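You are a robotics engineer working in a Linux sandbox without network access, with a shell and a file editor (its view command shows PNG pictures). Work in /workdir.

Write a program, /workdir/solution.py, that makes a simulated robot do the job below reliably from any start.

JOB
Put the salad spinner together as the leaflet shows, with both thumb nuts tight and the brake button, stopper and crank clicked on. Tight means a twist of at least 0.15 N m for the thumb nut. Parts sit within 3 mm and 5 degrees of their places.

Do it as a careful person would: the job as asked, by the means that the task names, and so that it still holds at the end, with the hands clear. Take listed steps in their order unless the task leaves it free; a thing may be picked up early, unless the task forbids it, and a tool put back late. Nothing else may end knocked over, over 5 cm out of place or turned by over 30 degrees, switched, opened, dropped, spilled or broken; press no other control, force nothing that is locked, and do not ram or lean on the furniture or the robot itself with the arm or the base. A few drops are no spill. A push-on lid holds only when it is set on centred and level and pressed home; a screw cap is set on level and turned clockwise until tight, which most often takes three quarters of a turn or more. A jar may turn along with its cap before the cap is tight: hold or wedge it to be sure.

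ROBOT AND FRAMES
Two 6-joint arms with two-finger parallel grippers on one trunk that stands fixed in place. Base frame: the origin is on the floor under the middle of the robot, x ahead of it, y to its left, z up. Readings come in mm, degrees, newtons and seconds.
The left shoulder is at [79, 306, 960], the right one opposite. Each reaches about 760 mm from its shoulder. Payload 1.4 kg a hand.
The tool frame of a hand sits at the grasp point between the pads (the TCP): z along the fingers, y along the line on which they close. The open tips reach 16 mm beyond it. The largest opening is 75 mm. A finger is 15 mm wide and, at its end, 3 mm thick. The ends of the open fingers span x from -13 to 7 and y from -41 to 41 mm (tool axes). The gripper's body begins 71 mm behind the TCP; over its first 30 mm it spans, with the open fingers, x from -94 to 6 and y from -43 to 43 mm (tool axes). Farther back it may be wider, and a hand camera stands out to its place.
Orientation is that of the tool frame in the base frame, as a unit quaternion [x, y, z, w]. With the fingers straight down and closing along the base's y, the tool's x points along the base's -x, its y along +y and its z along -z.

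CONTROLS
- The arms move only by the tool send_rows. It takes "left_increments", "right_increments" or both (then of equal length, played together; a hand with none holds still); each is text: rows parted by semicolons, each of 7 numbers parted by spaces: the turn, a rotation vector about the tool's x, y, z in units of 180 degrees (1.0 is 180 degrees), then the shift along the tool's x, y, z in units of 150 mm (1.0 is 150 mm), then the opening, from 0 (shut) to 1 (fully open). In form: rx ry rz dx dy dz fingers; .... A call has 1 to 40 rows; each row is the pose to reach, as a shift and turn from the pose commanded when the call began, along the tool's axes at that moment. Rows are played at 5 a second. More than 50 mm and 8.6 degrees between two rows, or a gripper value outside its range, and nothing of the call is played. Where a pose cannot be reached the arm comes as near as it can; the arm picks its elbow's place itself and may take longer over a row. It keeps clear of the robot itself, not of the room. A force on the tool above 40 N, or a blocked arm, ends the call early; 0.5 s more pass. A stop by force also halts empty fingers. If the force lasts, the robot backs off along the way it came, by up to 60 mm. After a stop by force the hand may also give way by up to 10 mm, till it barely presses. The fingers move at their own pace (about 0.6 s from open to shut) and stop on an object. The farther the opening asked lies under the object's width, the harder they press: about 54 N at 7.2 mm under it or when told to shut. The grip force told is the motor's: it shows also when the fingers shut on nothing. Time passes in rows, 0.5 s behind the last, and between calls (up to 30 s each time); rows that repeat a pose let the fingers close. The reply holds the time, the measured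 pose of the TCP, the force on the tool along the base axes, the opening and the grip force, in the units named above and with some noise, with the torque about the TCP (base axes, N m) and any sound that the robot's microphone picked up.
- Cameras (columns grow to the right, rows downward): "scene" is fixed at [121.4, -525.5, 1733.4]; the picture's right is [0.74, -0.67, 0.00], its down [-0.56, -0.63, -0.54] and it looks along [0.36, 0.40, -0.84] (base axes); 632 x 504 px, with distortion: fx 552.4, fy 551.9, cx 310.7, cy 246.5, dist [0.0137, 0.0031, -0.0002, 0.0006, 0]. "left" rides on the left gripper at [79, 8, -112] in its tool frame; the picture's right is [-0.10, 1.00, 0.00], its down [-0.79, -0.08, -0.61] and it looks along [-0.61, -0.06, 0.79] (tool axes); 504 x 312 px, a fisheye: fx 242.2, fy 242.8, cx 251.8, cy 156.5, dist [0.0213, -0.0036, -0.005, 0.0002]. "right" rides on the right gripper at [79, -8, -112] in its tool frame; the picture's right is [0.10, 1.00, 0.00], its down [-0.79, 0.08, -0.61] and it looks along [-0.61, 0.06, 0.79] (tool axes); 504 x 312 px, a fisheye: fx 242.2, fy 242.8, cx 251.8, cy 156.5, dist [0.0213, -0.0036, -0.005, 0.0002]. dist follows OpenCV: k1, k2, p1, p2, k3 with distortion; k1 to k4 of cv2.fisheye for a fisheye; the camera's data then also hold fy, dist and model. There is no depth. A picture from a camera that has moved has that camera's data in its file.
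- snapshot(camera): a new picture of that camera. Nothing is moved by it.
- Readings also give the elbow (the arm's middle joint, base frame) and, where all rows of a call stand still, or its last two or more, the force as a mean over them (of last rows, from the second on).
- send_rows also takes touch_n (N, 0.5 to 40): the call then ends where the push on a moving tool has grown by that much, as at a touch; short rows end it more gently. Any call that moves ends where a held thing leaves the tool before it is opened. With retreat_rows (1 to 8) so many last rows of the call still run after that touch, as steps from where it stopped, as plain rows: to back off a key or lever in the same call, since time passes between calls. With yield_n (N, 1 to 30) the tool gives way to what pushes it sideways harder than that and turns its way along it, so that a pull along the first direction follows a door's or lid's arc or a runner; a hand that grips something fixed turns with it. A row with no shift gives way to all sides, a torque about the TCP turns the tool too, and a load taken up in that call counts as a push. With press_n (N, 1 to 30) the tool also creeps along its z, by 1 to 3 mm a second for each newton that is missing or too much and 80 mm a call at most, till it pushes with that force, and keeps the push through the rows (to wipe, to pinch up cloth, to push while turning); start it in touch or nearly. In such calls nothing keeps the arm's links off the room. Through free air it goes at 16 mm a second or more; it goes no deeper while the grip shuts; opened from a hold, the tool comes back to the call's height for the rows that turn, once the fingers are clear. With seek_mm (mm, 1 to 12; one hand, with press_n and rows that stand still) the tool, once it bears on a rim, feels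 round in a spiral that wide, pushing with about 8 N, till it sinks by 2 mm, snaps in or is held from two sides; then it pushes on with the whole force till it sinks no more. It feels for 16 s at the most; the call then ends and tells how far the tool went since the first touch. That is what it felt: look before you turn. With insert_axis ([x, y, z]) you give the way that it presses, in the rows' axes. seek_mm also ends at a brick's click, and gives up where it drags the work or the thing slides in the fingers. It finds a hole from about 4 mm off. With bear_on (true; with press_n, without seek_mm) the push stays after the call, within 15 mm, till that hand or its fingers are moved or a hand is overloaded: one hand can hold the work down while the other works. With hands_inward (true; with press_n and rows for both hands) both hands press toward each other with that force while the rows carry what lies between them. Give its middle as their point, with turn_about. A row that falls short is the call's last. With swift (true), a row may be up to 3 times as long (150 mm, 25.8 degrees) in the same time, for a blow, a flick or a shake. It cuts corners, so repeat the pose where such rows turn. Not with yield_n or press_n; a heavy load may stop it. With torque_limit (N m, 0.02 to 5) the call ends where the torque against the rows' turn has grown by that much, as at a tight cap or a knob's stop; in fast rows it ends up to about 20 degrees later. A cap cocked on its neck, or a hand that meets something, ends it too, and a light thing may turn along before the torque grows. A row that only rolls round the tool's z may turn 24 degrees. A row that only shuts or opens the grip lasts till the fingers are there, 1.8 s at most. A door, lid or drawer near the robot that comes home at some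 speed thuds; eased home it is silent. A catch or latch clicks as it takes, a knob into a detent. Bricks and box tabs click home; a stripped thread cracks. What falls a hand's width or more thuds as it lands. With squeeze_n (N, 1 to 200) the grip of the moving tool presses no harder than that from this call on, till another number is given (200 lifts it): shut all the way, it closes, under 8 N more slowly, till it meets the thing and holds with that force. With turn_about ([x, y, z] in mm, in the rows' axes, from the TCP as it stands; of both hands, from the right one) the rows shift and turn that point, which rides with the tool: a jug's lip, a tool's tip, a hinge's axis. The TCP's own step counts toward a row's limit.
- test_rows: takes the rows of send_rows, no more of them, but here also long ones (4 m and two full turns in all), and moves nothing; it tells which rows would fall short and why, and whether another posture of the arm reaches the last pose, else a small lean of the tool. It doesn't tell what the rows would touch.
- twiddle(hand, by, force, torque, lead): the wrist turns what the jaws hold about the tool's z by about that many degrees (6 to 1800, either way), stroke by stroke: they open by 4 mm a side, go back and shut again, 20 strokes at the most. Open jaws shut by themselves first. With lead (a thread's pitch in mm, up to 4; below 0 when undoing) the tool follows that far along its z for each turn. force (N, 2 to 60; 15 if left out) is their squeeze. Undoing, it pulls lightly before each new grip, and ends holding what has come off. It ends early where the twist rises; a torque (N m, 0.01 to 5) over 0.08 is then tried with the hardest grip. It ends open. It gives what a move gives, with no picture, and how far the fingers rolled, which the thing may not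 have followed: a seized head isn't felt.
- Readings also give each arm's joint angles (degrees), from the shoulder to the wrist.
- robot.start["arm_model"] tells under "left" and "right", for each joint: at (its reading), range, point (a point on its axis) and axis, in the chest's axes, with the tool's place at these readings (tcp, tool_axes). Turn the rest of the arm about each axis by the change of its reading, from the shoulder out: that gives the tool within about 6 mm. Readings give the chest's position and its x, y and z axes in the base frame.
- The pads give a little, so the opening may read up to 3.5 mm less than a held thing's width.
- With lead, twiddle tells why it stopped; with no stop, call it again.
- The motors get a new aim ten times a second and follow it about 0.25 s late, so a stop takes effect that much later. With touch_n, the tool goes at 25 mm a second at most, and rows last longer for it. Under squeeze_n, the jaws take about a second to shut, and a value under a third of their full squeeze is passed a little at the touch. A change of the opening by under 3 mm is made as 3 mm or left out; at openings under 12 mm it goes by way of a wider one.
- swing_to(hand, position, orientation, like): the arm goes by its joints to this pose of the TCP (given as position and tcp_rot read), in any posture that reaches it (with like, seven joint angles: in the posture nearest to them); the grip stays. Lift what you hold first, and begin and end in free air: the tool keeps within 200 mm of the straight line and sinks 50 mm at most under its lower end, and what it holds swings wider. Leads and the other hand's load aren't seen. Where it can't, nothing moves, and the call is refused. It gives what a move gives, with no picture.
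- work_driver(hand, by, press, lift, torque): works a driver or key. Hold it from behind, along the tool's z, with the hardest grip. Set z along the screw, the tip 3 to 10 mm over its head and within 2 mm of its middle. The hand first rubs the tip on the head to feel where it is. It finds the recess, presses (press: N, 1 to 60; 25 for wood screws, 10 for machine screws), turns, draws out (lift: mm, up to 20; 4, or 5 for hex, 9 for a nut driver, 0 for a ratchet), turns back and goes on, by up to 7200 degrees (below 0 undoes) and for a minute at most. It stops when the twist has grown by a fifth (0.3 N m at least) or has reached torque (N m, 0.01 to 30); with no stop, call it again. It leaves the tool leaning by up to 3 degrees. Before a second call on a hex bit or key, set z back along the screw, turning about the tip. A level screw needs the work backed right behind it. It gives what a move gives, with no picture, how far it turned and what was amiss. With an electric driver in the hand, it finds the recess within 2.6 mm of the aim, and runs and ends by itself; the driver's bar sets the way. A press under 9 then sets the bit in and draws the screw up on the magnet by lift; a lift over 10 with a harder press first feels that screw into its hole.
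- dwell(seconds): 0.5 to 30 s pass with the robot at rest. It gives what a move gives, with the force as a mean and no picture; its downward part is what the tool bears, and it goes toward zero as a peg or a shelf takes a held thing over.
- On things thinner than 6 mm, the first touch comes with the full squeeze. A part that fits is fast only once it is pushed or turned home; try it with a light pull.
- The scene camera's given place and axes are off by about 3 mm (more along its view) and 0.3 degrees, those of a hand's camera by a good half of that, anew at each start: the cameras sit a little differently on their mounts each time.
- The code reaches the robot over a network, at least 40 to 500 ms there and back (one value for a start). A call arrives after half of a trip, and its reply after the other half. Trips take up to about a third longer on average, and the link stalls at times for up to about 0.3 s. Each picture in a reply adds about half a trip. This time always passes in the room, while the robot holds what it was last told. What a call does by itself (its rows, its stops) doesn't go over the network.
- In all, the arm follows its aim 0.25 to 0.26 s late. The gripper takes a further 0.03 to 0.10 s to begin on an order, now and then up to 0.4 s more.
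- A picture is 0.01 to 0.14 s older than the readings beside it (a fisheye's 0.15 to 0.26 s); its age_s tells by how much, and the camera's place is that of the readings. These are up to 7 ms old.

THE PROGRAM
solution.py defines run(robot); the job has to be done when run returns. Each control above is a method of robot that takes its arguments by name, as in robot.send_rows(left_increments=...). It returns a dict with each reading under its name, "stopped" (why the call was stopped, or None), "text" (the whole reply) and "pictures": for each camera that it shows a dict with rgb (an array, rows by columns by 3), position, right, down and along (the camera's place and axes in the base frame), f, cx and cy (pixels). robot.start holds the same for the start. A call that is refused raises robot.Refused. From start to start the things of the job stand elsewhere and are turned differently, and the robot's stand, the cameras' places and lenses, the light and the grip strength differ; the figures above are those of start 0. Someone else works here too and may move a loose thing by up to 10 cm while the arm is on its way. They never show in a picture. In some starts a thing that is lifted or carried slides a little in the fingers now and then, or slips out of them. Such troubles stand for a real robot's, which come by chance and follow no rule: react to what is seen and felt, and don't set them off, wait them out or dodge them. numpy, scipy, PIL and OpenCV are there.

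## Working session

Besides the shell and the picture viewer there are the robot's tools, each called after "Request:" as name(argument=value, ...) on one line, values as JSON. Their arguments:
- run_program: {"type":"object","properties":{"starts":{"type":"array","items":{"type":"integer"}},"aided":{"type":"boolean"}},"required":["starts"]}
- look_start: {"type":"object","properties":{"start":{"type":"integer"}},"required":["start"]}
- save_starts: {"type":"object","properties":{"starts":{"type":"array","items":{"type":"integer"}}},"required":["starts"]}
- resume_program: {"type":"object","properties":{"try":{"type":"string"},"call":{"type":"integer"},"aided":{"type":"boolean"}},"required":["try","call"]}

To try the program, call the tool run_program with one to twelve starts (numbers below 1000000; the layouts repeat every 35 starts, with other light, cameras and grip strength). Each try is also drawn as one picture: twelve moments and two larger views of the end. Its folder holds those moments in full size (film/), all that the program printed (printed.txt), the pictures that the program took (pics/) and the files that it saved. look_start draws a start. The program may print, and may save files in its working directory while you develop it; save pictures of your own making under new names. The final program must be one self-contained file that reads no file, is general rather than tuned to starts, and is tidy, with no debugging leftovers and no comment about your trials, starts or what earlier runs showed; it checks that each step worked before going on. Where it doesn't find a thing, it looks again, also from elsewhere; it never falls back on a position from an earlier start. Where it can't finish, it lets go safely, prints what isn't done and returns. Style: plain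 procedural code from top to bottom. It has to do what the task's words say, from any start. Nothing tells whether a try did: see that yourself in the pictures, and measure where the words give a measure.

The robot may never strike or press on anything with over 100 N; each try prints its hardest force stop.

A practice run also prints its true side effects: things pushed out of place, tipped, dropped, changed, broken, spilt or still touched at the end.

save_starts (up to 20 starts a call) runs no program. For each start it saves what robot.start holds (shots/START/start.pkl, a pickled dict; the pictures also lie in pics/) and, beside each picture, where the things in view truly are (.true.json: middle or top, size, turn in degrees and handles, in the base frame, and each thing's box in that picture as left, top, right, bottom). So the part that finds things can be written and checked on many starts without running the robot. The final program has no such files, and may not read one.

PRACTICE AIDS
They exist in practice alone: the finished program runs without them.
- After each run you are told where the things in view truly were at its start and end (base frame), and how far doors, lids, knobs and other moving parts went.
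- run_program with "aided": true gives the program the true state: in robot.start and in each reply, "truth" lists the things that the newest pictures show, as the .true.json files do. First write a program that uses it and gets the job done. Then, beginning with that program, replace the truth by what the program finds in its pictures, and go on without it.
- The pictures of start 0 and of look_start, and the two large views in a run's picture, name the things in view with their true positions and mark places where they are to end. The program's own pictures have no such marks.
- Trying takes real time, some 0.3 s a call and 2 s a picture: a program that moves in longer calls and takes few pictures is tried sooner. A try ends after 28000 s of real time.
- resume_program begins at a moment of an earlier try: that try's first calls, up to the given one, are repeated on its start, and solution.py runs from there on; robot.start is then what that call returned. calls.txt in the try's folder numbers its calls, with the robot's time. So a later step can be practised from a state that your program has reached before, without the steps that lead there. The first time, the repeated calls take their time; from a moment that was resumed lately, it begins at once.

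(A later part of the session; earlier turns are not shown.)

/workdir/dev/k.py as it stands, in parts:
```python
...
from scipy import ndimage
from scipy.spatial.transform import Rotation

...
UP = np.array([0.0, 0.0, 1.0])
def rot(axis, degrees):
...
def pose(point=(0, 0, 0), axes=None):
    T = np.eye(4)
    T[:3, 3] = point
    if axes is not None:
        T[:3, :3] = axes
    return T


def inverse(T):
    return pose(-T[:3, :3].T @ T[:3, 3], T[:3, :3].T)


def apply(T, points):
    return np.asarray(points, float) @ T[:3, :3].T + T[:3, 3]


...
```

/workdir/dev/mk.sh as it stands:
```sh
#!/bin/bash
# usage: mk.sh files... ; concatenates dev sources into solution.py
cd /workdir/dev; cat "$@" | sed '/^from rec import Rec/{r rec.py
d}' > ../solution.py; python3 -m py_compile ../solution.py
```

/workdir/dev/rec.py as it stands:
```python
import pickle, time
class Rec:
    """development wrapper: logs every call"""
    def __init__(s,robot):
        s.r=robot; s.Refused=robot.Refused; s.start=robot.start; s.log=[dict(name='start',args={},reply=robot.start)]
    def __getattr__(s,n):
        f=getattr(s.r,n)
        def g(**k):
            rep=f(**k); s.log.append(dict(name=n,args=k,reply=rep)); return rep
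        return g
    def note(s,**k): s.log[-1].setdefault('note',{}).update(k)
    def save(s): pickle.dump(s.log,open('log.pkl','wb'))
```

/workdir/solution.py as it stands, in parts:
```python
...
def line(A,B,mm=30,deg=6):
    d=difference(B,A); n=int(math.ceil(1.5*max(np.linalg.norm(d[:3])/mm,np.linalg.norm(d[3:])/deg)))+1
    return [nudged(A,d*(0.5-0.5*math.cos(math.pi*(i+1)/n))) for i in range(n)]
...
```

Request:
run_program(starts=[17], aided=true)

```text
start 17: the program ran to its end; ended at 953 s after 453 calls; force stops 0; side effects: none; picture: runs/005_start17/film.png
truly, at the start (base frame, mm): spinner bowl middle [371.0, -36.0, 790.0], turned -17.0 degrees; spinner basket middle [446.0, 345.0, 792.0], turned -90.0 degrees; spinner lid middle [464.0, -277.0, 758.0], turned -88.0 degrees; yellow pinion middle [320.0, 380.0, 755.0], turned -90.0 degrees; blue idler gear middle [320.0, 310.0, 755.0], turned -90.0 degrees; white drive gear middle [320.0, 225.0, 766.0], turned -90.0 degrees; gear cover middle [446.0, 203.0, 753.0], turned -90.0 degrees; brake spring middle [278.0, -183.0, 753.0], turned -123.0 degrees; thumb nut middle [453.0, -423.0, 758.0], turned -88.0 degrees; thumb nut middle [395.0, -425.0, 758.0], turned -88.0 degrees; crank wheel middle [526.0, -421.0, 761.0], turned -88.0 degrees; brake button middle [338.0, -332.0, 754.0], turned -88.0 degrees; rinse stopper middle [340.0, -389.0, 754.0], turned -88.0 degrees; second spinner tray middle [438.0, -324.0, 747.0], turned -88.0 degrees; first spinner tray middle [400.0, 285.0, 748.0], turned -90.0 degrees
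truly, at the end (base frame, mm): spinner bowl middle [371.0, -36.0, 790.0], turned -17.0 degrees; spinner basket middle [446.0, 345.0, 792.0], turned -90.0 degrees; spinner lid middle [464.0, -277.0, 758.0], turned -88.0 degrees; yellow pinion middle [320.0, 380.0, 755.0], turned -90.0 degrees; blue idler gear middle [320.0, 310.0, 755.0], turned -90.0 degrees; white drive gear middle [320.0, 225.0, 766.0], turned -90.0 degrees; gear cover middle [446.0, 203.0, 753.0], turned -90.0 degrees; brake spring middle [278.0, -183.0, 753.0], turned -123.0 degrees; thumb nut middle [453.0, -423.0, 758.0], turned -88.0 degrees; thumb nut middle [395.0, -425.0, 758.0], turned -88.0 degrees; crank wheel middle [526.0, -421.0, 761.0], turned -88.0 degrees; brake button middle [338.0, -332.0, 754.0], turned -88.0 degrees; rinse stopper middle [340.0, -389.0, 754.0], turned -88.0 degrees; first spinner tray middle [400.0, 285.0, 748.0], turned -90.0 degrees; second spinner tray middle [438.0, -324.0, 747.0], turned -88.0 degrees; green napkin middle [571.0, 558.0, 757.0], its own corners [[652.0, 619.0, 741.0], [596.0, 518.0, 741.0], [578.0, 412.0, 741.0], [459.0, 639.0, 741.0]], 40% lying open
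0.3  0. ] [-0.9  1.2  0.2  0.2  0.5  0.4]
basket 0 [ 0.1 -0.9  1.  -0.7 -0.6 -0.8] [-1.7 -1.1  1.7 -0.4 -0.5 -0.9]
basket 1 [ 0.2 -1.1  0.9 -0.4 -0.5 -0.4] [-2.3  0.4  2.2 -0.6 -0.1 -0.2]
basket 2 [-0.3 -1.2  1.1 -0.6  0.8  0.6] [-1.4 -0.4  2.3  0.9 -0.6  0.2]
basket 3 [-0.1 -0.6  0.   0.2 -0.2  0.2] [ 0.1 -0.7  3.8 -0.  -0.5  0.2]
basket 4 [ 0.5  1.3 -0.6  0.1 -0.7  0.5] [ 0.4  0.3 -5.9 -0.6  0.8  1.1]
basket 5 [-0.  -1.   0.5 -0.1  0.4 -0.2] [-0.9  1.1  5.   0.4 -0.6 -0.2]
basket 6 [ 0.6  0.7  0.2 -0.6 -0.9 -0.8] [ 0.1  1.1 -5.6 -0.8  1.  -0.1]
basket 7 [-0.2 -0.5  0.4 -0.2 -0.3 -0.4] [-0.  -1.8  2.  -0.1 -0.5 -0.7]
basket 8 [-0.4 -1.3  1.  -0.6 -0.6 -0.7] [-1.  -3.8  4.2 -0.4 -0.8 -1. ]
basket 9 [-0.1  1.2 -0.4  0.3  0.4  0.3] [-1.3  0.3 -5.8  0.2  1.3  0.3]
basket 10 [ 0.3 -0.9  1.2 -0.6 -0.5 -0.6] [-2.2  1.   1.3 -0.3 -0.6 -0.3]
basket 11 [ 0.3 -0.5  0.1  0.1 -0.2 -0.2] [-0.2  1.4  2.9 -0.1 -0.4  0. ]
cover 0 [ 0.2 -1.   1.  -0.3 -0.8 -0.5] [-3.3  0.9  0.9 -0.6  0.5 -0.3]
cover 1 [ 0.   0.4 -0.4 -0.   0.4  0.3] [ 1.4  0.6 -0.3  0.3  0.1  0.4]
cover 2 [ 0.5 -1.1  1.5 -1.1 -0.8 -0.7] [-2.8  2.2 -0.2 -0.6 -0.3 -0.5]
cover 3 [-0.  -0.5  0.2 -0.   0.4  0.3] [-0.3  0.9  2.7  0.3 -0.4  0.2]
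cover 4 [-0.3  1.1 -0.9  0.7  0.7  0.9] [-0.2 -0.4 -3.3  0.8  1.   0.6]
cover 5 [ 0.1  0.2 -0.4  0.5 -0.2 -0.3] [-0.1  0.1  0.6  0.1  0.3 -0.3]
cover 6 [ 0.2 -1.   1.2 -0.9 -0.5 -0.6] [-1.7  1.   0.4 -0.6 -0.6 -0.3]
cover 7 [-0.1  0.9 -0.4  0.   0.6  0.2] [ 1.   1.7 -3.4  0.4  0.7  0.3]
cover 8 [ 0.4 -0.9  1.  -0.6 -0.5 -0.6] [-1.1  1.7  1.6 -0.7 -0.4 -0.2]
cover 9 [-0.   0.9 -0.2  0.4  0.5  0.3] [-1.6  1.  -4.4  0.6  1.   0.3]
cover 10 [ 0.3 -1.   0.8 -0.5 -0.7 -0.5] [-0.5  0.5  2.5 -0.8 -0.5 -0.3]
cover 11 [ 0.  -0.9  0.3  0.2  0.4  0.3] [-1.1  1.3  3.9  0.3 -0.4  0.4]
gears 0 [-0.2  0.8 -0.7  0.6  0.4  0.5] [0.1 0.2 0.4 0.2 0.7 0.5]
gears 1 [ 0.4 -0.3  0.3 -0.1 -0.4  0.1] [-1.8  0.9 -0.3 -0.4 -0.   0.6]
gears 2 [-0.3  1.  -0.6  0.4 -0.5 -0.6] [-0.5 -2.5 -1.6 -0.5  0.9 -0.9]
gears 3 [ 0.4  0.6 -0.4  0.5  0.3  0.2] [-0.5  2.  -0.7  0.1  0.7  0.6]
gears 4 [-0.1 -0.4  0.8 -0.4  0.5  0.2] [-2.4  0.8 -1.1  0.5  0.1  0.2]
gears 5 [ 0.1  0.   0.5 -0.2 -0.3 -0.2] [-2.2  0.9 -2.3 -0.   0.4 -0. ]
gears 6 [-0.3 -0.3  0.7 -0.5  0.6  0.5] [-1.6  0.8 -1.8  0.7 -0.1  0.4]
gears 7 [-0.1  0.5 -0.4  0.4  0.3  0.3] [-0.3  0.5 -0.1  0.   0.6  0.4]
gears 8 [-0.5 -0.5  0.8 -0.6 -0.3  0.6] [ 0.1 -3.4 -0.8 -0.2 -0.1 -0. ]
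gears 9 [ 0.4 -0.3  0.1  0.4 -0.3 -0.2] [-1.8  0.6  0.7 -0.4  0.1  0.1]
```

```bash
cd /workdir
python3 - <<'E'
import pickle,numpy as np,cv2
L=pickle.load(open('runs/005_start17/log.pkl','rb'))
V=[];last=None
for e in L:
    if 'left_position' in e['reply']: last=e['reply']
    if e['name']=='snapshot': V.append(dict(e['note'],pic=e['reply']['pictures'][e['note']['hand']],reply={k:v for k,v in last.items() if k!='pictures'}))
pickle.dump(V,open('dev/v17.pkl','wb'))
F=[v for v in V if v['tag']=='finger' and v['hand']=='right']
print([v['reply']['right_finger_gap'] for v in F])
ims=[]
for i in (0,2,4,8):
    im=(255*(F[i]['pic']['rgb']/255.)**0.6).astype(np.uint8)[100:312,80:420]
    im=cv2.resize(im,None,fx=2.5,fy=2.5,interpolation=cv2.INTER_CUBIC)
    for u in range(100,420,20): cv2.putText(im,str(u),(int((u-80+.5)*2.5)-10,10),0,.33,(255,0,0)); cv2.line(im,(int((u-80+.5)*2.5),12),(int((u-80+.5)*2.5),18),(255,0,0))
    for u in range(120,312,20): cv2.putText(im,str(u),(0,int((u-100+.5)*2.5)+3),0,.33,(255,0,0))
    for u in range(100,420,20):
        for w in range(120,312,20): cv2.circle(im,(int((u-80+.5)*2.5),int((w-100+.5)*2.5)),1,(255,0,0),-1)
    ims.append(im)
cv2.imwrite('/tmp/a.png',np.vstack([np.hstack(ims[:2]),np.hstack(ims[2:])])[:,:,::-1])
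E
```

```text
[0.0, 10.0, 19.0, 28.0, 37.0, 47.0, 56.0, 66.0, 75.0]
```

View /tmp/a.png

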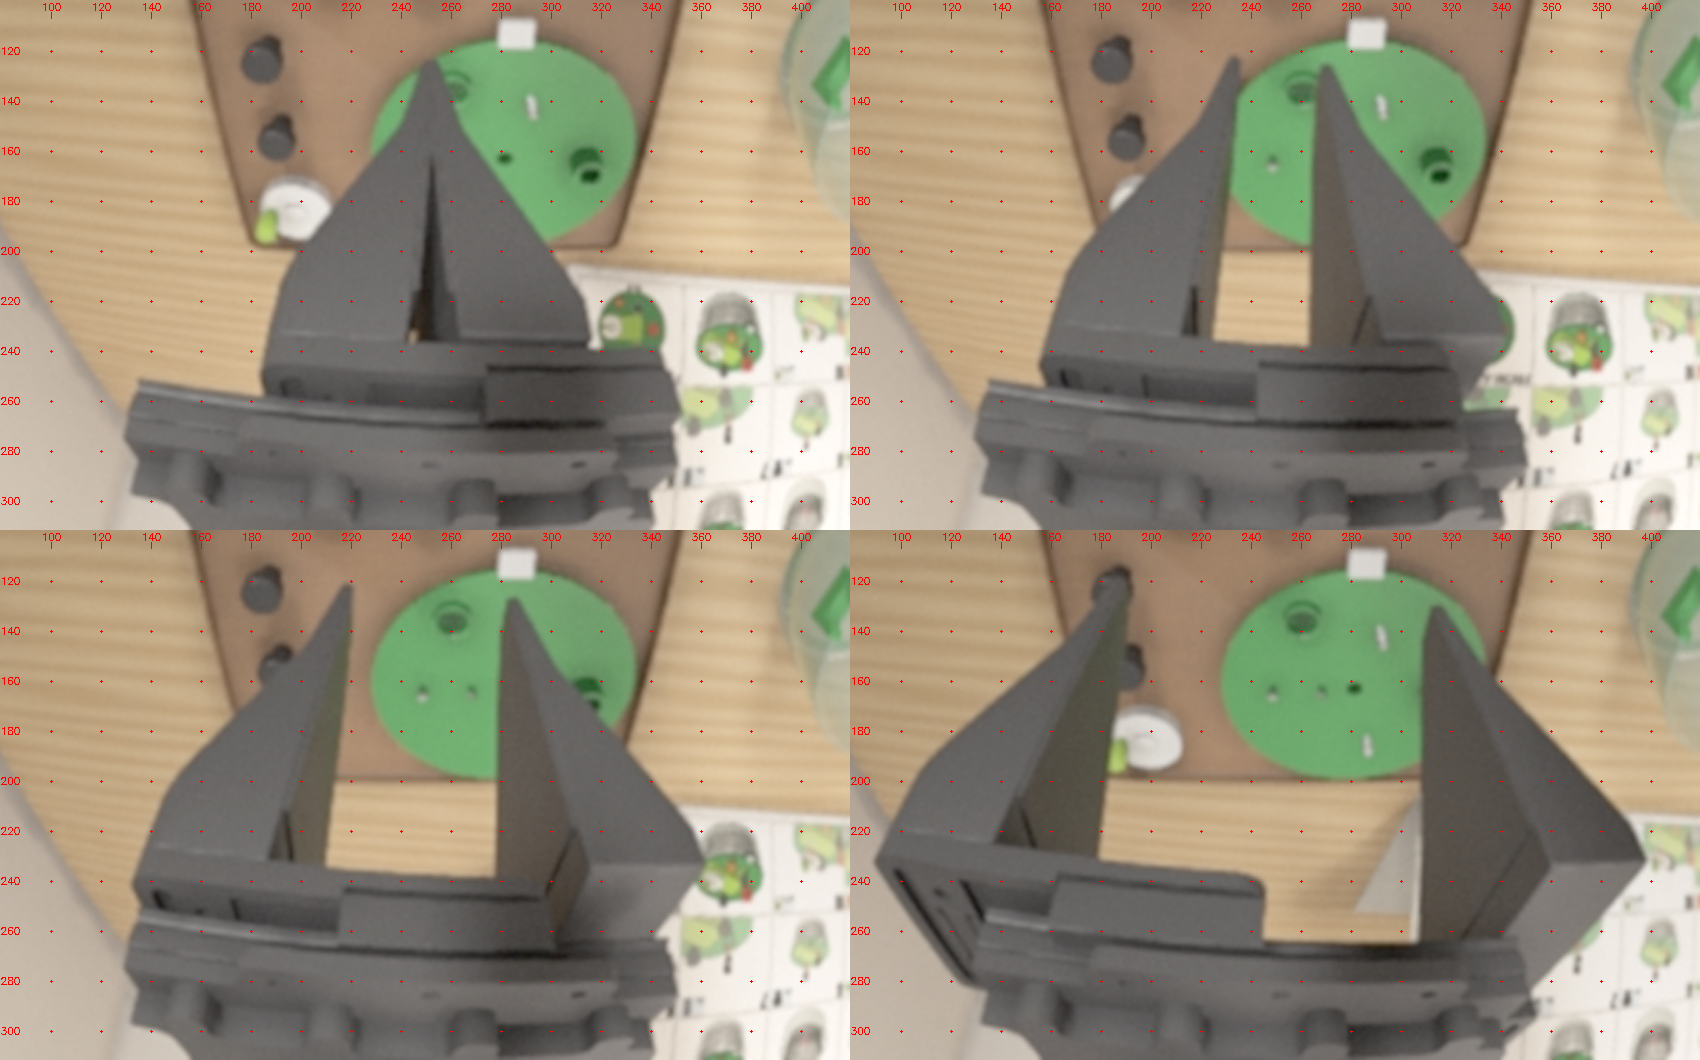

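```bash
cd /workdir; cat > dev/c.py <<'E'


# ---------------------------------------------------------------- cameras

def camera_pose(picture):
    axes = np.column_stack([picture["right"], picture["down"], picture["along"]]).astype(float)
    u, _, vt = np.linalg.svd(axes)
    return pose(picture["position"], u @ vt)


def lens_curve(picture, angle):
    k, a2 = picture["dist"], angle * angle
    return angle * (1 + a2 * (k[0] + a2 * (k[1] + a2 * (k[2] + a2 * k[3]))))


def project(picture, points):
    """Pixels of points given in a hand camera's axes."""
    points = np.asarray(points, float)
    side = np.maximum(np.hypot(points[..., 0], points[..., 1]), 1e-9)
    scale = lens_curve(picture, np.minimum(np.arctan2(side, points[..., 2]), 1.5)) / side
    return np.stack([picture["cx"] + picture["f"] * scale * points[..., 0],
                     picture["cy"] + picture["fy"] * scale * points[..., 1]], -1)


def sight_lines(picture, pixels):
    """Unit directions of pixels, in a hand camera's axes."""
    pixels = np.asarray(pixels, float)
    x, y = (pixels[..., 0] - picture["cx"]) / picture["f"], (pixels[..., 1] - picture["cy"]) / picture["fy"]
    radius = np.maximum(np.hypot(x, y), 1e-9)
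    table = np.linspace(0, 1.5, 300)
    angle = np.interp(radius, lens_curve(picture, table), table)
    return np.stack([np.sin(angle) * x / radius, np.sin(angle) * y / radius, np.cos(angle)], -1)
E
cat > dev/t2.py <<'E'
exec(open('dev/k.py').read()+open('dev/c.py').read())
import pickle
np.set_printoptions(precision=2,suppress=True,linewidth=180)
V=pickle.load(open('dev/v17.pkl','rb'))
for h in ('left','right'):
    X=[inverse(pose(v['reply'][h+'_position'],Rotation.from_quat(v['reply'][h+'_tcp_rot']).as_matrix()))@camera_pose(v['pic']) for v in V if v['hand']==h]
    print(h,np.mean(X,0).round(4).tolist(),np.std(X,0)[:3,3])
M=np.mean(X,0); pic=V[-1]['pic']
def tri(obs,side):
    A=[];b=[]
    for g,uv in obs:
        d=M[:3,:3]@sight_lines(pic,uv); o=M[:3,3]-[0,side*g/2,0]; P=np.eye(3)-np.outer(d,d); A.append(P);b.append(P@o)
    return np.linalg.lstsq(np.vstack(A),np.hstack(b),rcond=None)[0]
print('tip',tri([(0,(252,124)),(19,(269,126)),(37,(284,127)),(75,(315,130))],1),tri([(0,(252,124)),(19,(234,123)),(37,(219,122)),(75,(189,121))],-1))
print('base outer',tri([(0,(315,236)),(19,(340,235)),(37,(361,233)),(75,(398,231))],1),tri([(0,(189,231)),(19,(161,228)),(37,(138,225)),(75,(94,219))],-1))
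print('base inner',tri([(0,(262,236)),(19,(293,235)),(37,(315,233)),(75,(360,232))],1))
print('knee',tri([(0,(312,218)),(19,(335,218)),(37,(356,218)),(75,(392,217))],1),tri([(0,(194,212)),(19,(167,208)),(37,(147,203)),(75,(108,196))],-1))
print('waist',tri([(0,(263,150)),(19,(285,153))],1),tri([(0,(240,150)),(19,(218,150))],-1))
print('back',tri([(19,(263.5,238)),(37,(278,239)),(75,(308,240))],1),tri([(19,(224,236)),(37,(210,234)),(75,(179,231))],-1))
print('backtip',tri([(19,(266,135)),(37,(281,137)),(75,(309,141))],1))
print('bar',tri([(0,(345,243)),(19,(322,243)),(37,(298,242)),(75,(245,242))],-1))
E
python3 dev/t2.py
```

```text
left [[-0.0989, -0.7868, -0.6093, 78.7096], [0.9951, -0.0782, -0.0606, 8.0943], [-0.0, -0.6123, 0.7906, -112.2784], [0.0, 0.0, 0.0, 1.0]] [0.35 0.41 0.21]
right [[0.0962, -0.7869, -0.6095, 79.2154], [0.9954, 0.0759, 0.059, -7.7136], [-0.0001, -0.6123, 0.7906, -112.2649], [0.0, 0.0, 0.0, 1.0]] [0.25 0.29 0.16]
tip [ 9.65 -0.72  8.15] [ 7.1  -1.25 12.01]
base outer [  9.05  22.2  -64.24] [  9.17 -22.75 -65.95]
base inner [  9.5    3.18 -64.49]
knee [  9.32  22.15 -56.59] [  6.47 -23.43 -53.66]
waist [ 19.68   2.74 -30.43] [ 17.25  -6.81 -28.56]
back [-44.49   1.77 -31.34] [-46.11  -2.83 -29.78]
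backtip [-1.64 -0.34 14.59]
bar [  6.74  34.4  -66.44]
```

```bash
cd /workdir; sed -i 's/^from scipy.spatial.transform import Rotation/from scipy.spatial import ConvexHull\nfrom scipy.spatial.transform import Rotation/' dev/k.py; cat > dev/s.py <<'E'


# ---------------------------------------------------------------- solid models

def circle(radius, x=0.0, y=0.0):
    angles = np.linspace(0, 2 * math.pi, 24 if radius < 8 else 36 if radius < 30 else 96, endpoint=False)
    return np.column_stack([x + radius * np.cos(angles), y + radius * np.sin(angles)])


def rounded_box(x0, x1, y0, y1, near=0.0, far=None):
    """A rectangle's outline, with the corners at x0 rounded by near and those at x1 by far."""
    far = near if far is None else far
    points = []
    for k, (x, y, radius) in enumerate([(x1, y1, far), (x0, y1, near), (x0, y0, near), (x1, y0, far)]):
        middle = np.array([x - radius * (1 if k in (0, 3) else -1), y - radius * (1 if k < 2 else -1)])
        for angle in np.radians(90 * k + np.linspace(0, 90, 7 if radius else 1)):
            points.append(middle + radius * np.array([math.cos(angle), math.sin(angle)]))
    return np.array(points)


def solid(colour, outline, bottom, top, upper_outline=None, edges="so"):
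    """An upright convex solid. Edges to fit: s its silhouette, o the rim of its top, m a mere mark at its top."""
    upper_outline = outline if upper_outline is None else upper_outline
    n = len(outline)
    low, high = np.c_[outline, np.full(n, bottom)], np.c_[upper_outline, np.full(n, top)]
    normals = np.vstack([np.cross(np.roll(low, -1, 0) - low, high - low), UP, -UP])
    normals /= np.linalg.norm(normals, axis=1, keepdims=True)
    offsets = np.r_[np.sum(normals[:n] * low, 1), top, -bottom]
    index = np.arange(n)
    starts, ends = np.vstack([high, low, low]), np.vstack([np.roll(high, -1, 0), np.roll(low, -1, 0), high])
    faces = np.vstack([np.c_[index, np.full(n, n)], np.c_[index, np.full(n, n + 1)], np.c_[index, np.roll(index, 1)]])
    counts = np.maximum(1, np.round(np.linalg.norm(ends - starts, axis=1) / 4.0)).astype(int)
    edge = np.repeat(np.arange(3 * n), counts)
    share = np.concatenate([(np.arange(count) + 0.5) / count for count in counts])
    return {"colour": colour, "edges": edges, "normals": normals, "offsets": offsets,
            "corners": np.vstack([low, high]), "middle": high.mean(0) - UP * min(1.0, (top - bottom) / 2),
            "points": starts[edge] + (ends - starts)[edge] * share[:, None], "along": (ends - starts)[edge],
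            "faces": faces[edge], "on_rim": edge < n}


def screen(corners):
    """A convex piece of the gripper, which only hides things."""
    planes = ConvexHull(corners).equations
    return {"colour": "hand", "edges": "", "normals": planes[:, :3], "offsets": -planes[:, 3],
            "corners": np.array(corners, float)}


def finger_solids(side):
    tip = [(x, y, z) for x, y, z in [(7, -1, 18), (7, 3.5, 18), (-4, -1, 18), (-4, 3.5, 18),
                                     (9, -1, -4), (9, 7.5, -4), (-24, -1, -4), (-24, 5, -4)]]
    root = tip[4:] + [(10, 25, -53), (10, 25, -70), (10, -1, -70), (-94, -1, -70), (-94, 12, -70), (-50, -1, -28)]
    return [screen([(x, side * y, z) for x, y, z in piece]) for piece in (tip, root)]


FINGERS = {side: finger_solids(side) for side in (-1, 1)}
PALM = [screen([(x, y, z) for x in (-94, 10) for y in (-62, 62) for z in (-150, -63)])]


def first_hits(scene, lines):
    """For sight lines from the camera: the depth of the first solid met, its colour and its number."""
    depth, number = np.full(len(lines), np.inf), np.full(len(lines), -1)
    colours = []
    for solids, T in scene:
        eye, local = inverse(T)[:3, 3], lines @ T[:3, :3]
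        for piece in solids:
            colours.append(piece["colour"])
            if "m" in piece["edges"]:
                continue
            middle = piece["corners"].mean(0)
            reach = np.sum((piece["corners"] - middle) ** 2, 1).max()
            near = np.flatnonzero(np.sum((middle - eye) ** 2) - (local @ (middle - eye)) ** 2 < reach)
            slope = local[near] @ piece["normals"].T
            slope[slope == 0] = 1e-12
            crossing = (piece["offsets"] - piece["normals"] @ eye) / slope
            enter = np.where(slope < 0, crossing, 0).max(1, initial=0)
            leave = np.where(slope > 0, crossing, np.inf).min(1, initial=np.inf)
            hit = (enter < leave) & (enter < depth[near])
            depth[near[hit]], number[near[hit]] = enter[hit], len(colours) - 1
    return depth, np.array(colours + [""])[number], number


def visible_edges(picture, solids, T, others):
    """Sample points on the edges of a model that the camera sees; T and the others' poses are in its axes."""
    eye = inverse(T)[:3, 3]
    found = {"point": [], "out": [], "crease": [], "colour": [], "source": []}
    for k, piece in enumerate(solids):
        if not piece["edges"]:
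            continue
        facing = (piece["normals"] @ eye > piece["offsets"])[piece["faces"]]
        silhouette = (facing[:, 0] != facing[:, 1]) & ("s" in piece["edges"])
        crease = piece["on_rim"] & facing[:, 1] & (("m" in piece["edges"]) | (facing[:, 0] & ("o" in piece["edges"])))
        chosen = np.flatnonzero(silhouette | crease)
        out = np.cross(piece["points"][chosen] - eye, piece["along"][chosen])
        middle = np.where(crease[chosen, None], piece["points"][piece["on_rim"]].mean(0), piece["middle"])
        out *= np.sign(np.sum(out * (piece["points"][chosen] - middle), 1))[:, None]
        found["point"].append(piece["points"][chosen])
        found["out"].append(out / np.maximum(np.linalg.norm(out, axis=1, keepdims=True), 1e-9))
        found["crease"].append(crease[chosen])
        found["colour"].append(np.full(len(chosen), piece["colour"], dtype="U8"))
        found["source"].append(np.c_[np.full(len(chosen), k), chosen])
    found = {key: np.concatenate(value) for key, value in found.items()}
    seen = apply(T, found["point"])
    distance = np.linalg.norm(seen, axis=1)
    pixel = project(picture, seen)
    normal = project(picture, seen + 0.2 * found["out"] @ T[:3, :3].T) - pixel
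    normal /= np.maximum(np.linalg.norm(normal, axis=1, keepdims=True), 1e-9)
    probes = np.concatenate([pixel + step * normal for step in (-2.0, -0.5, 0.5, 2.5)])
    depth, colour, number = (a.reshape(4, -1) for a in first_hits([(solids, T)] + others, sight_lines(picture, probes)))
    height, width = picture["rgb"].shape[:2]
    good = np.all((pixel > 3) & (pixel < (width - 4, height - 4)), 1) & (seen[:, 2] > 0.46 * distance)
    good &= (depth[2] > distance - 3) & ~np.any((colour == "hand") & (depth < distance + 12), 0)
    good &= found["crease"] | ((colour[1] == found["colour"]) & (colour[2] != found["colour"]) & (colour[3] != found["colour"]))
    good &= ~found["crease"] | ((depth[0] > distance - 6) & (depth[3] > distance - 6))
    found.update(pixel=pixel, normal=normal, behind=colour[3])
    return {key: value[good] for key, value in found.items()}
E
cat > dev/t3.py <<'E'
exec(open('dev/k.py').read()+open('dev/c.py').read()+open('dev/s.py').read())
import pickle,time
np.set_printoptions(precision=2,suppress=True,linewidth=180)
V=pickle.load(open('dev/v17.pkl','rb'))
MOUNT=np.array([[0.0962, -0.7869, -0.6095, 79.2154], [0.9954, 0.0759, 0.059, -7.7136], [-0.0001, -0.6123, 0.7906, -112.2649], [0.0, 0.0, 0.0, 1.0]])
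lid=[solid('green',circle(87.5),-4,0),solid('white',rounded_box(-9,9,-100.5,-84),-3,1),solid('green',circle(11,-55,0),0,18),solid('green',circle(13,38,-52),0,7)]
TL=pose([464+6.5,-277,754],rot('z',-88))
ims=[]
for v in [v for v in V if v['tag']=='lid'][:6]:
    p=v['pic'];C=camera_pose(p); g=v['reply']['right_finger_gap']
    oth=[(FINGERS[s],inverse(MOUNT)@pose([0,s*g/2,0])) for s in(-1,1)]+[(PALM,inverse(MOUNT))]
    t=time.time();E=visible_edges(p,lid,inverse(C)@TL,oth);print(time.time()-t,len(E['pixel']))
    im=p['rgb'].copy()
    uv=np.stack(np.meshgrid(np.arange(504),np.arange(312)),-1).reshape(-1,2)
    m=(first_hits(oth,sight_lines(p,uv))[2]>=0).reshape(312,504)
    im[m&~ndimage.binary_erosion(m)]=(0,0,255)
    for q,c in zip(E['pixel'],E['crease']): im[int(round(q[1])),int(round(q[0]))]=(255,255,0) if c else (255,0,255)
    ims.append(im)
cv2.imwrite('/tmp/a.png',np.vstack([np.hstack(ims[:3]),np.hstack(ims[3:])])[:,:,::-1])
E
python3 dev/t3.py
```

```text
0.005934238433837891 159
0.0018892288208007812 115
0.002020597457885742 171
0.001918792724609375 161
0.002041339874267578 147
0.00200653076171875 156
```

View /tmp/a.png

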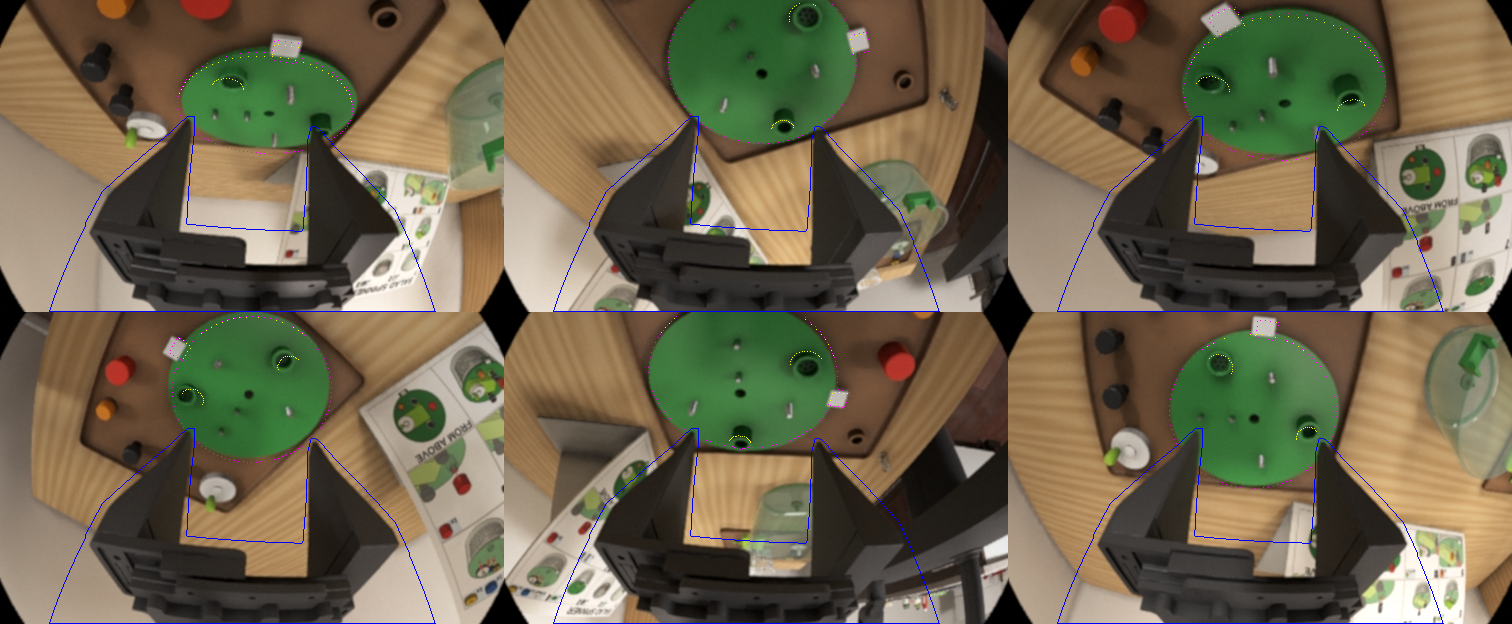

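```bash
cd /workdir; python3 - <<'E'
import json,pickle,numpy as np,cv2,collections
np.set_printoptions(precision=2,suppress=True,linewidth=180)
S=collections.defaultdict(list); allpx=[]
for s in range(40):
    for c in('left','right'):
        im=cv2.imread(f'shots/{s}/pics/000_{c}.png')[:,:,::-1].astype(float)
        for t in json.load(open(f'shots/{s}/pics/000_{c}.true.json'))['things']:
            if 'box' not in t: continue
            b=t['box']; u,v=(b[0]+b[2])//2,(b[1]+b[3])//2
            if not(20<u<484 and 3<v<308): continue
            if t['name']!='thumb nut' and im[v,u].max()-im[v,u].min()<18 and im[v,u].max()<100: continue
            S[t['name']].append(im[v-1:v+2,u-1:u+2].mean((0,1)))
        S['finger'].append(im[280:300,220:280].mean((0,1)))
        allpx.append(im[:200,40:460].reshape(-1,3)[::3])
for n,v in S.items():
    v=np.array(v); f=np.c_[np.log((v[:,0]+8)/(v[:,1]+8)),np.log((v[:,2]+8)/(v[:,1]+8)),v.max(1)]
    print('%-20s'%n,len(v),*[np.percentile(f[:,i],[5,25,50,75,95]) for i in range(3)])
v=np.vstack(allpx);v=v[v.max(1)>40]
H=np.histogram2d(np.log((v[:,2]+8)/(v[:,1]+8)),np.log((v[:,0]+8)/(v[:,1]+8)),bins=300,range=[[-1.5,1.5],[-1.5,1.5]])[0]
H=(np.log1p(H)/np.log1p(H.max())*255).astype(np.uint8); H=cv2.applyColorMap(cv2.resize(H,None,fx=2.5,fy=2.5,interpolation=0),cv2.COLORMAP_INFERNO)
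for x in np.arange(-1.25,1.5,.25):
    p=int((x+1.5)*250); cv2.line(H,(p,0),(p,750),(70,70,70));cv2.line(H,(0,p),(750,p),(70,70,70)); cv2.putText(H,'%.2f'%x,(p-15,10),0,.35,(255,255,255));cv2.putText(H,'%.2f'%x,(0,p),0,.35,(255,255,255))
cv2.imwrite('/tmp/a.png',H)
E
```

```text
yellow pinion        59 [0.05 0.12 0.17 0.2  0.24] [-1.29 -1.12 -1.04 -0.89 -0.67] [160.52 180.67 198.33 218.44 242.17]
blue idler gear      61 [-0.49 -0.42 -0.34 -0.26 -0.11] [0.29 0.34 0.37 0.41 0.45] [132.22 144.22 165.56 178.89 220.33]
white drive gear     71 [-0.01  0.    0.02  0.03  0.06] [-0.1  -0.07 -0.04 -0.02  0.  ] [146.94 187.72 217.56 233.61 251.83]
gear cover           68 [-0.23 -0.19 -0.16 -0.13  0.11] [-1.1  -1.03 -0.96 -0.73 -0.22] [ 76.91 202.58 217.67 237.39 254.28]
brake spring         61 [0.02 0.09 0.12 0.15 0.2 ] [-0.29 -0.21 -0.16 -0.13 -0.04] [ 78.78 109.11 135.67 166.89 206.  ]
first spinner tray   69 [-0.01  0.24  0.28  0.3   0.33] [-0.62 -0.4  -0.35 -0.32 -0.26] [123.51 151.89 162.78 181.   212.98]
finger               80 [-0.03  0.01  0.03  0.05  0.07] [-0.11 -0.07 -0.04 -0.02  0.02] [22.66 31.63 40.14 55.9  70.3 ]
spinner bowl         62 [-0.12 -0.02  0.02  0.04  0.11] [-0.33 -0.26 -0.22 -0.17 -0.11] [ 95.81 156.31 171.28 191.44 212.98]
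spinner basket       68 [-0.    0.01  0.04  0.07  0.12] [-0.18 -0.13 -0.08 -0.04 -0.  ] [140.34 167.36 197.78 230.25 254.52]
spinner lid          63 [-0.74 -0.7  -0.66 -0.57 -0.38] [-0.79 -0.72 -0.69 -0.63 -0.43] [ 94.99 126.56 143.67 159.44 185.27]
thumb nut            139 [-0.01  0.03  0.06  0.08  0.14] [-0.17 -0.11 -0.08 -0.05  0.  ] [27.32 36.11 42.33 51.17 63.01]
brake button         63 [0.88 1.06 1.1  1.17 1.2 ] [-0.29 -0.26 -0.22 -0.19 -0.15] [108.01 147.94 172.78 211.28 251.08]
rinse stopper        64 [0.39 0.46 0.5  0.54 0.6 ] [-1.08 -1.01 -0.96 -0.91 -0.73] [138.39 174.47 198.72 226.11 254.29]
crank wheel          73 [-0.01  0.01  0.03  0.05  0.07] [-0.15 -0.1  -0.08 -0.05 -0.01] [140.27 190.11 203.22 222.22 253.71]
second spinner tray  62 [-0.81 -0.72 -0.68 -0.57 -0.27] [-0.82 -0.73 -0.67 -0.61 -0.42] [ 70.6  100.92 121.28 137.67 173.92]
green napkin         4 [-0.14 -0.12 -0.1  -0.09 -0.08] [-0.25 -0.24 -0.23 -0.19 -0.1 ] [155.41 162.81 172.11 190.72 220.46]
```

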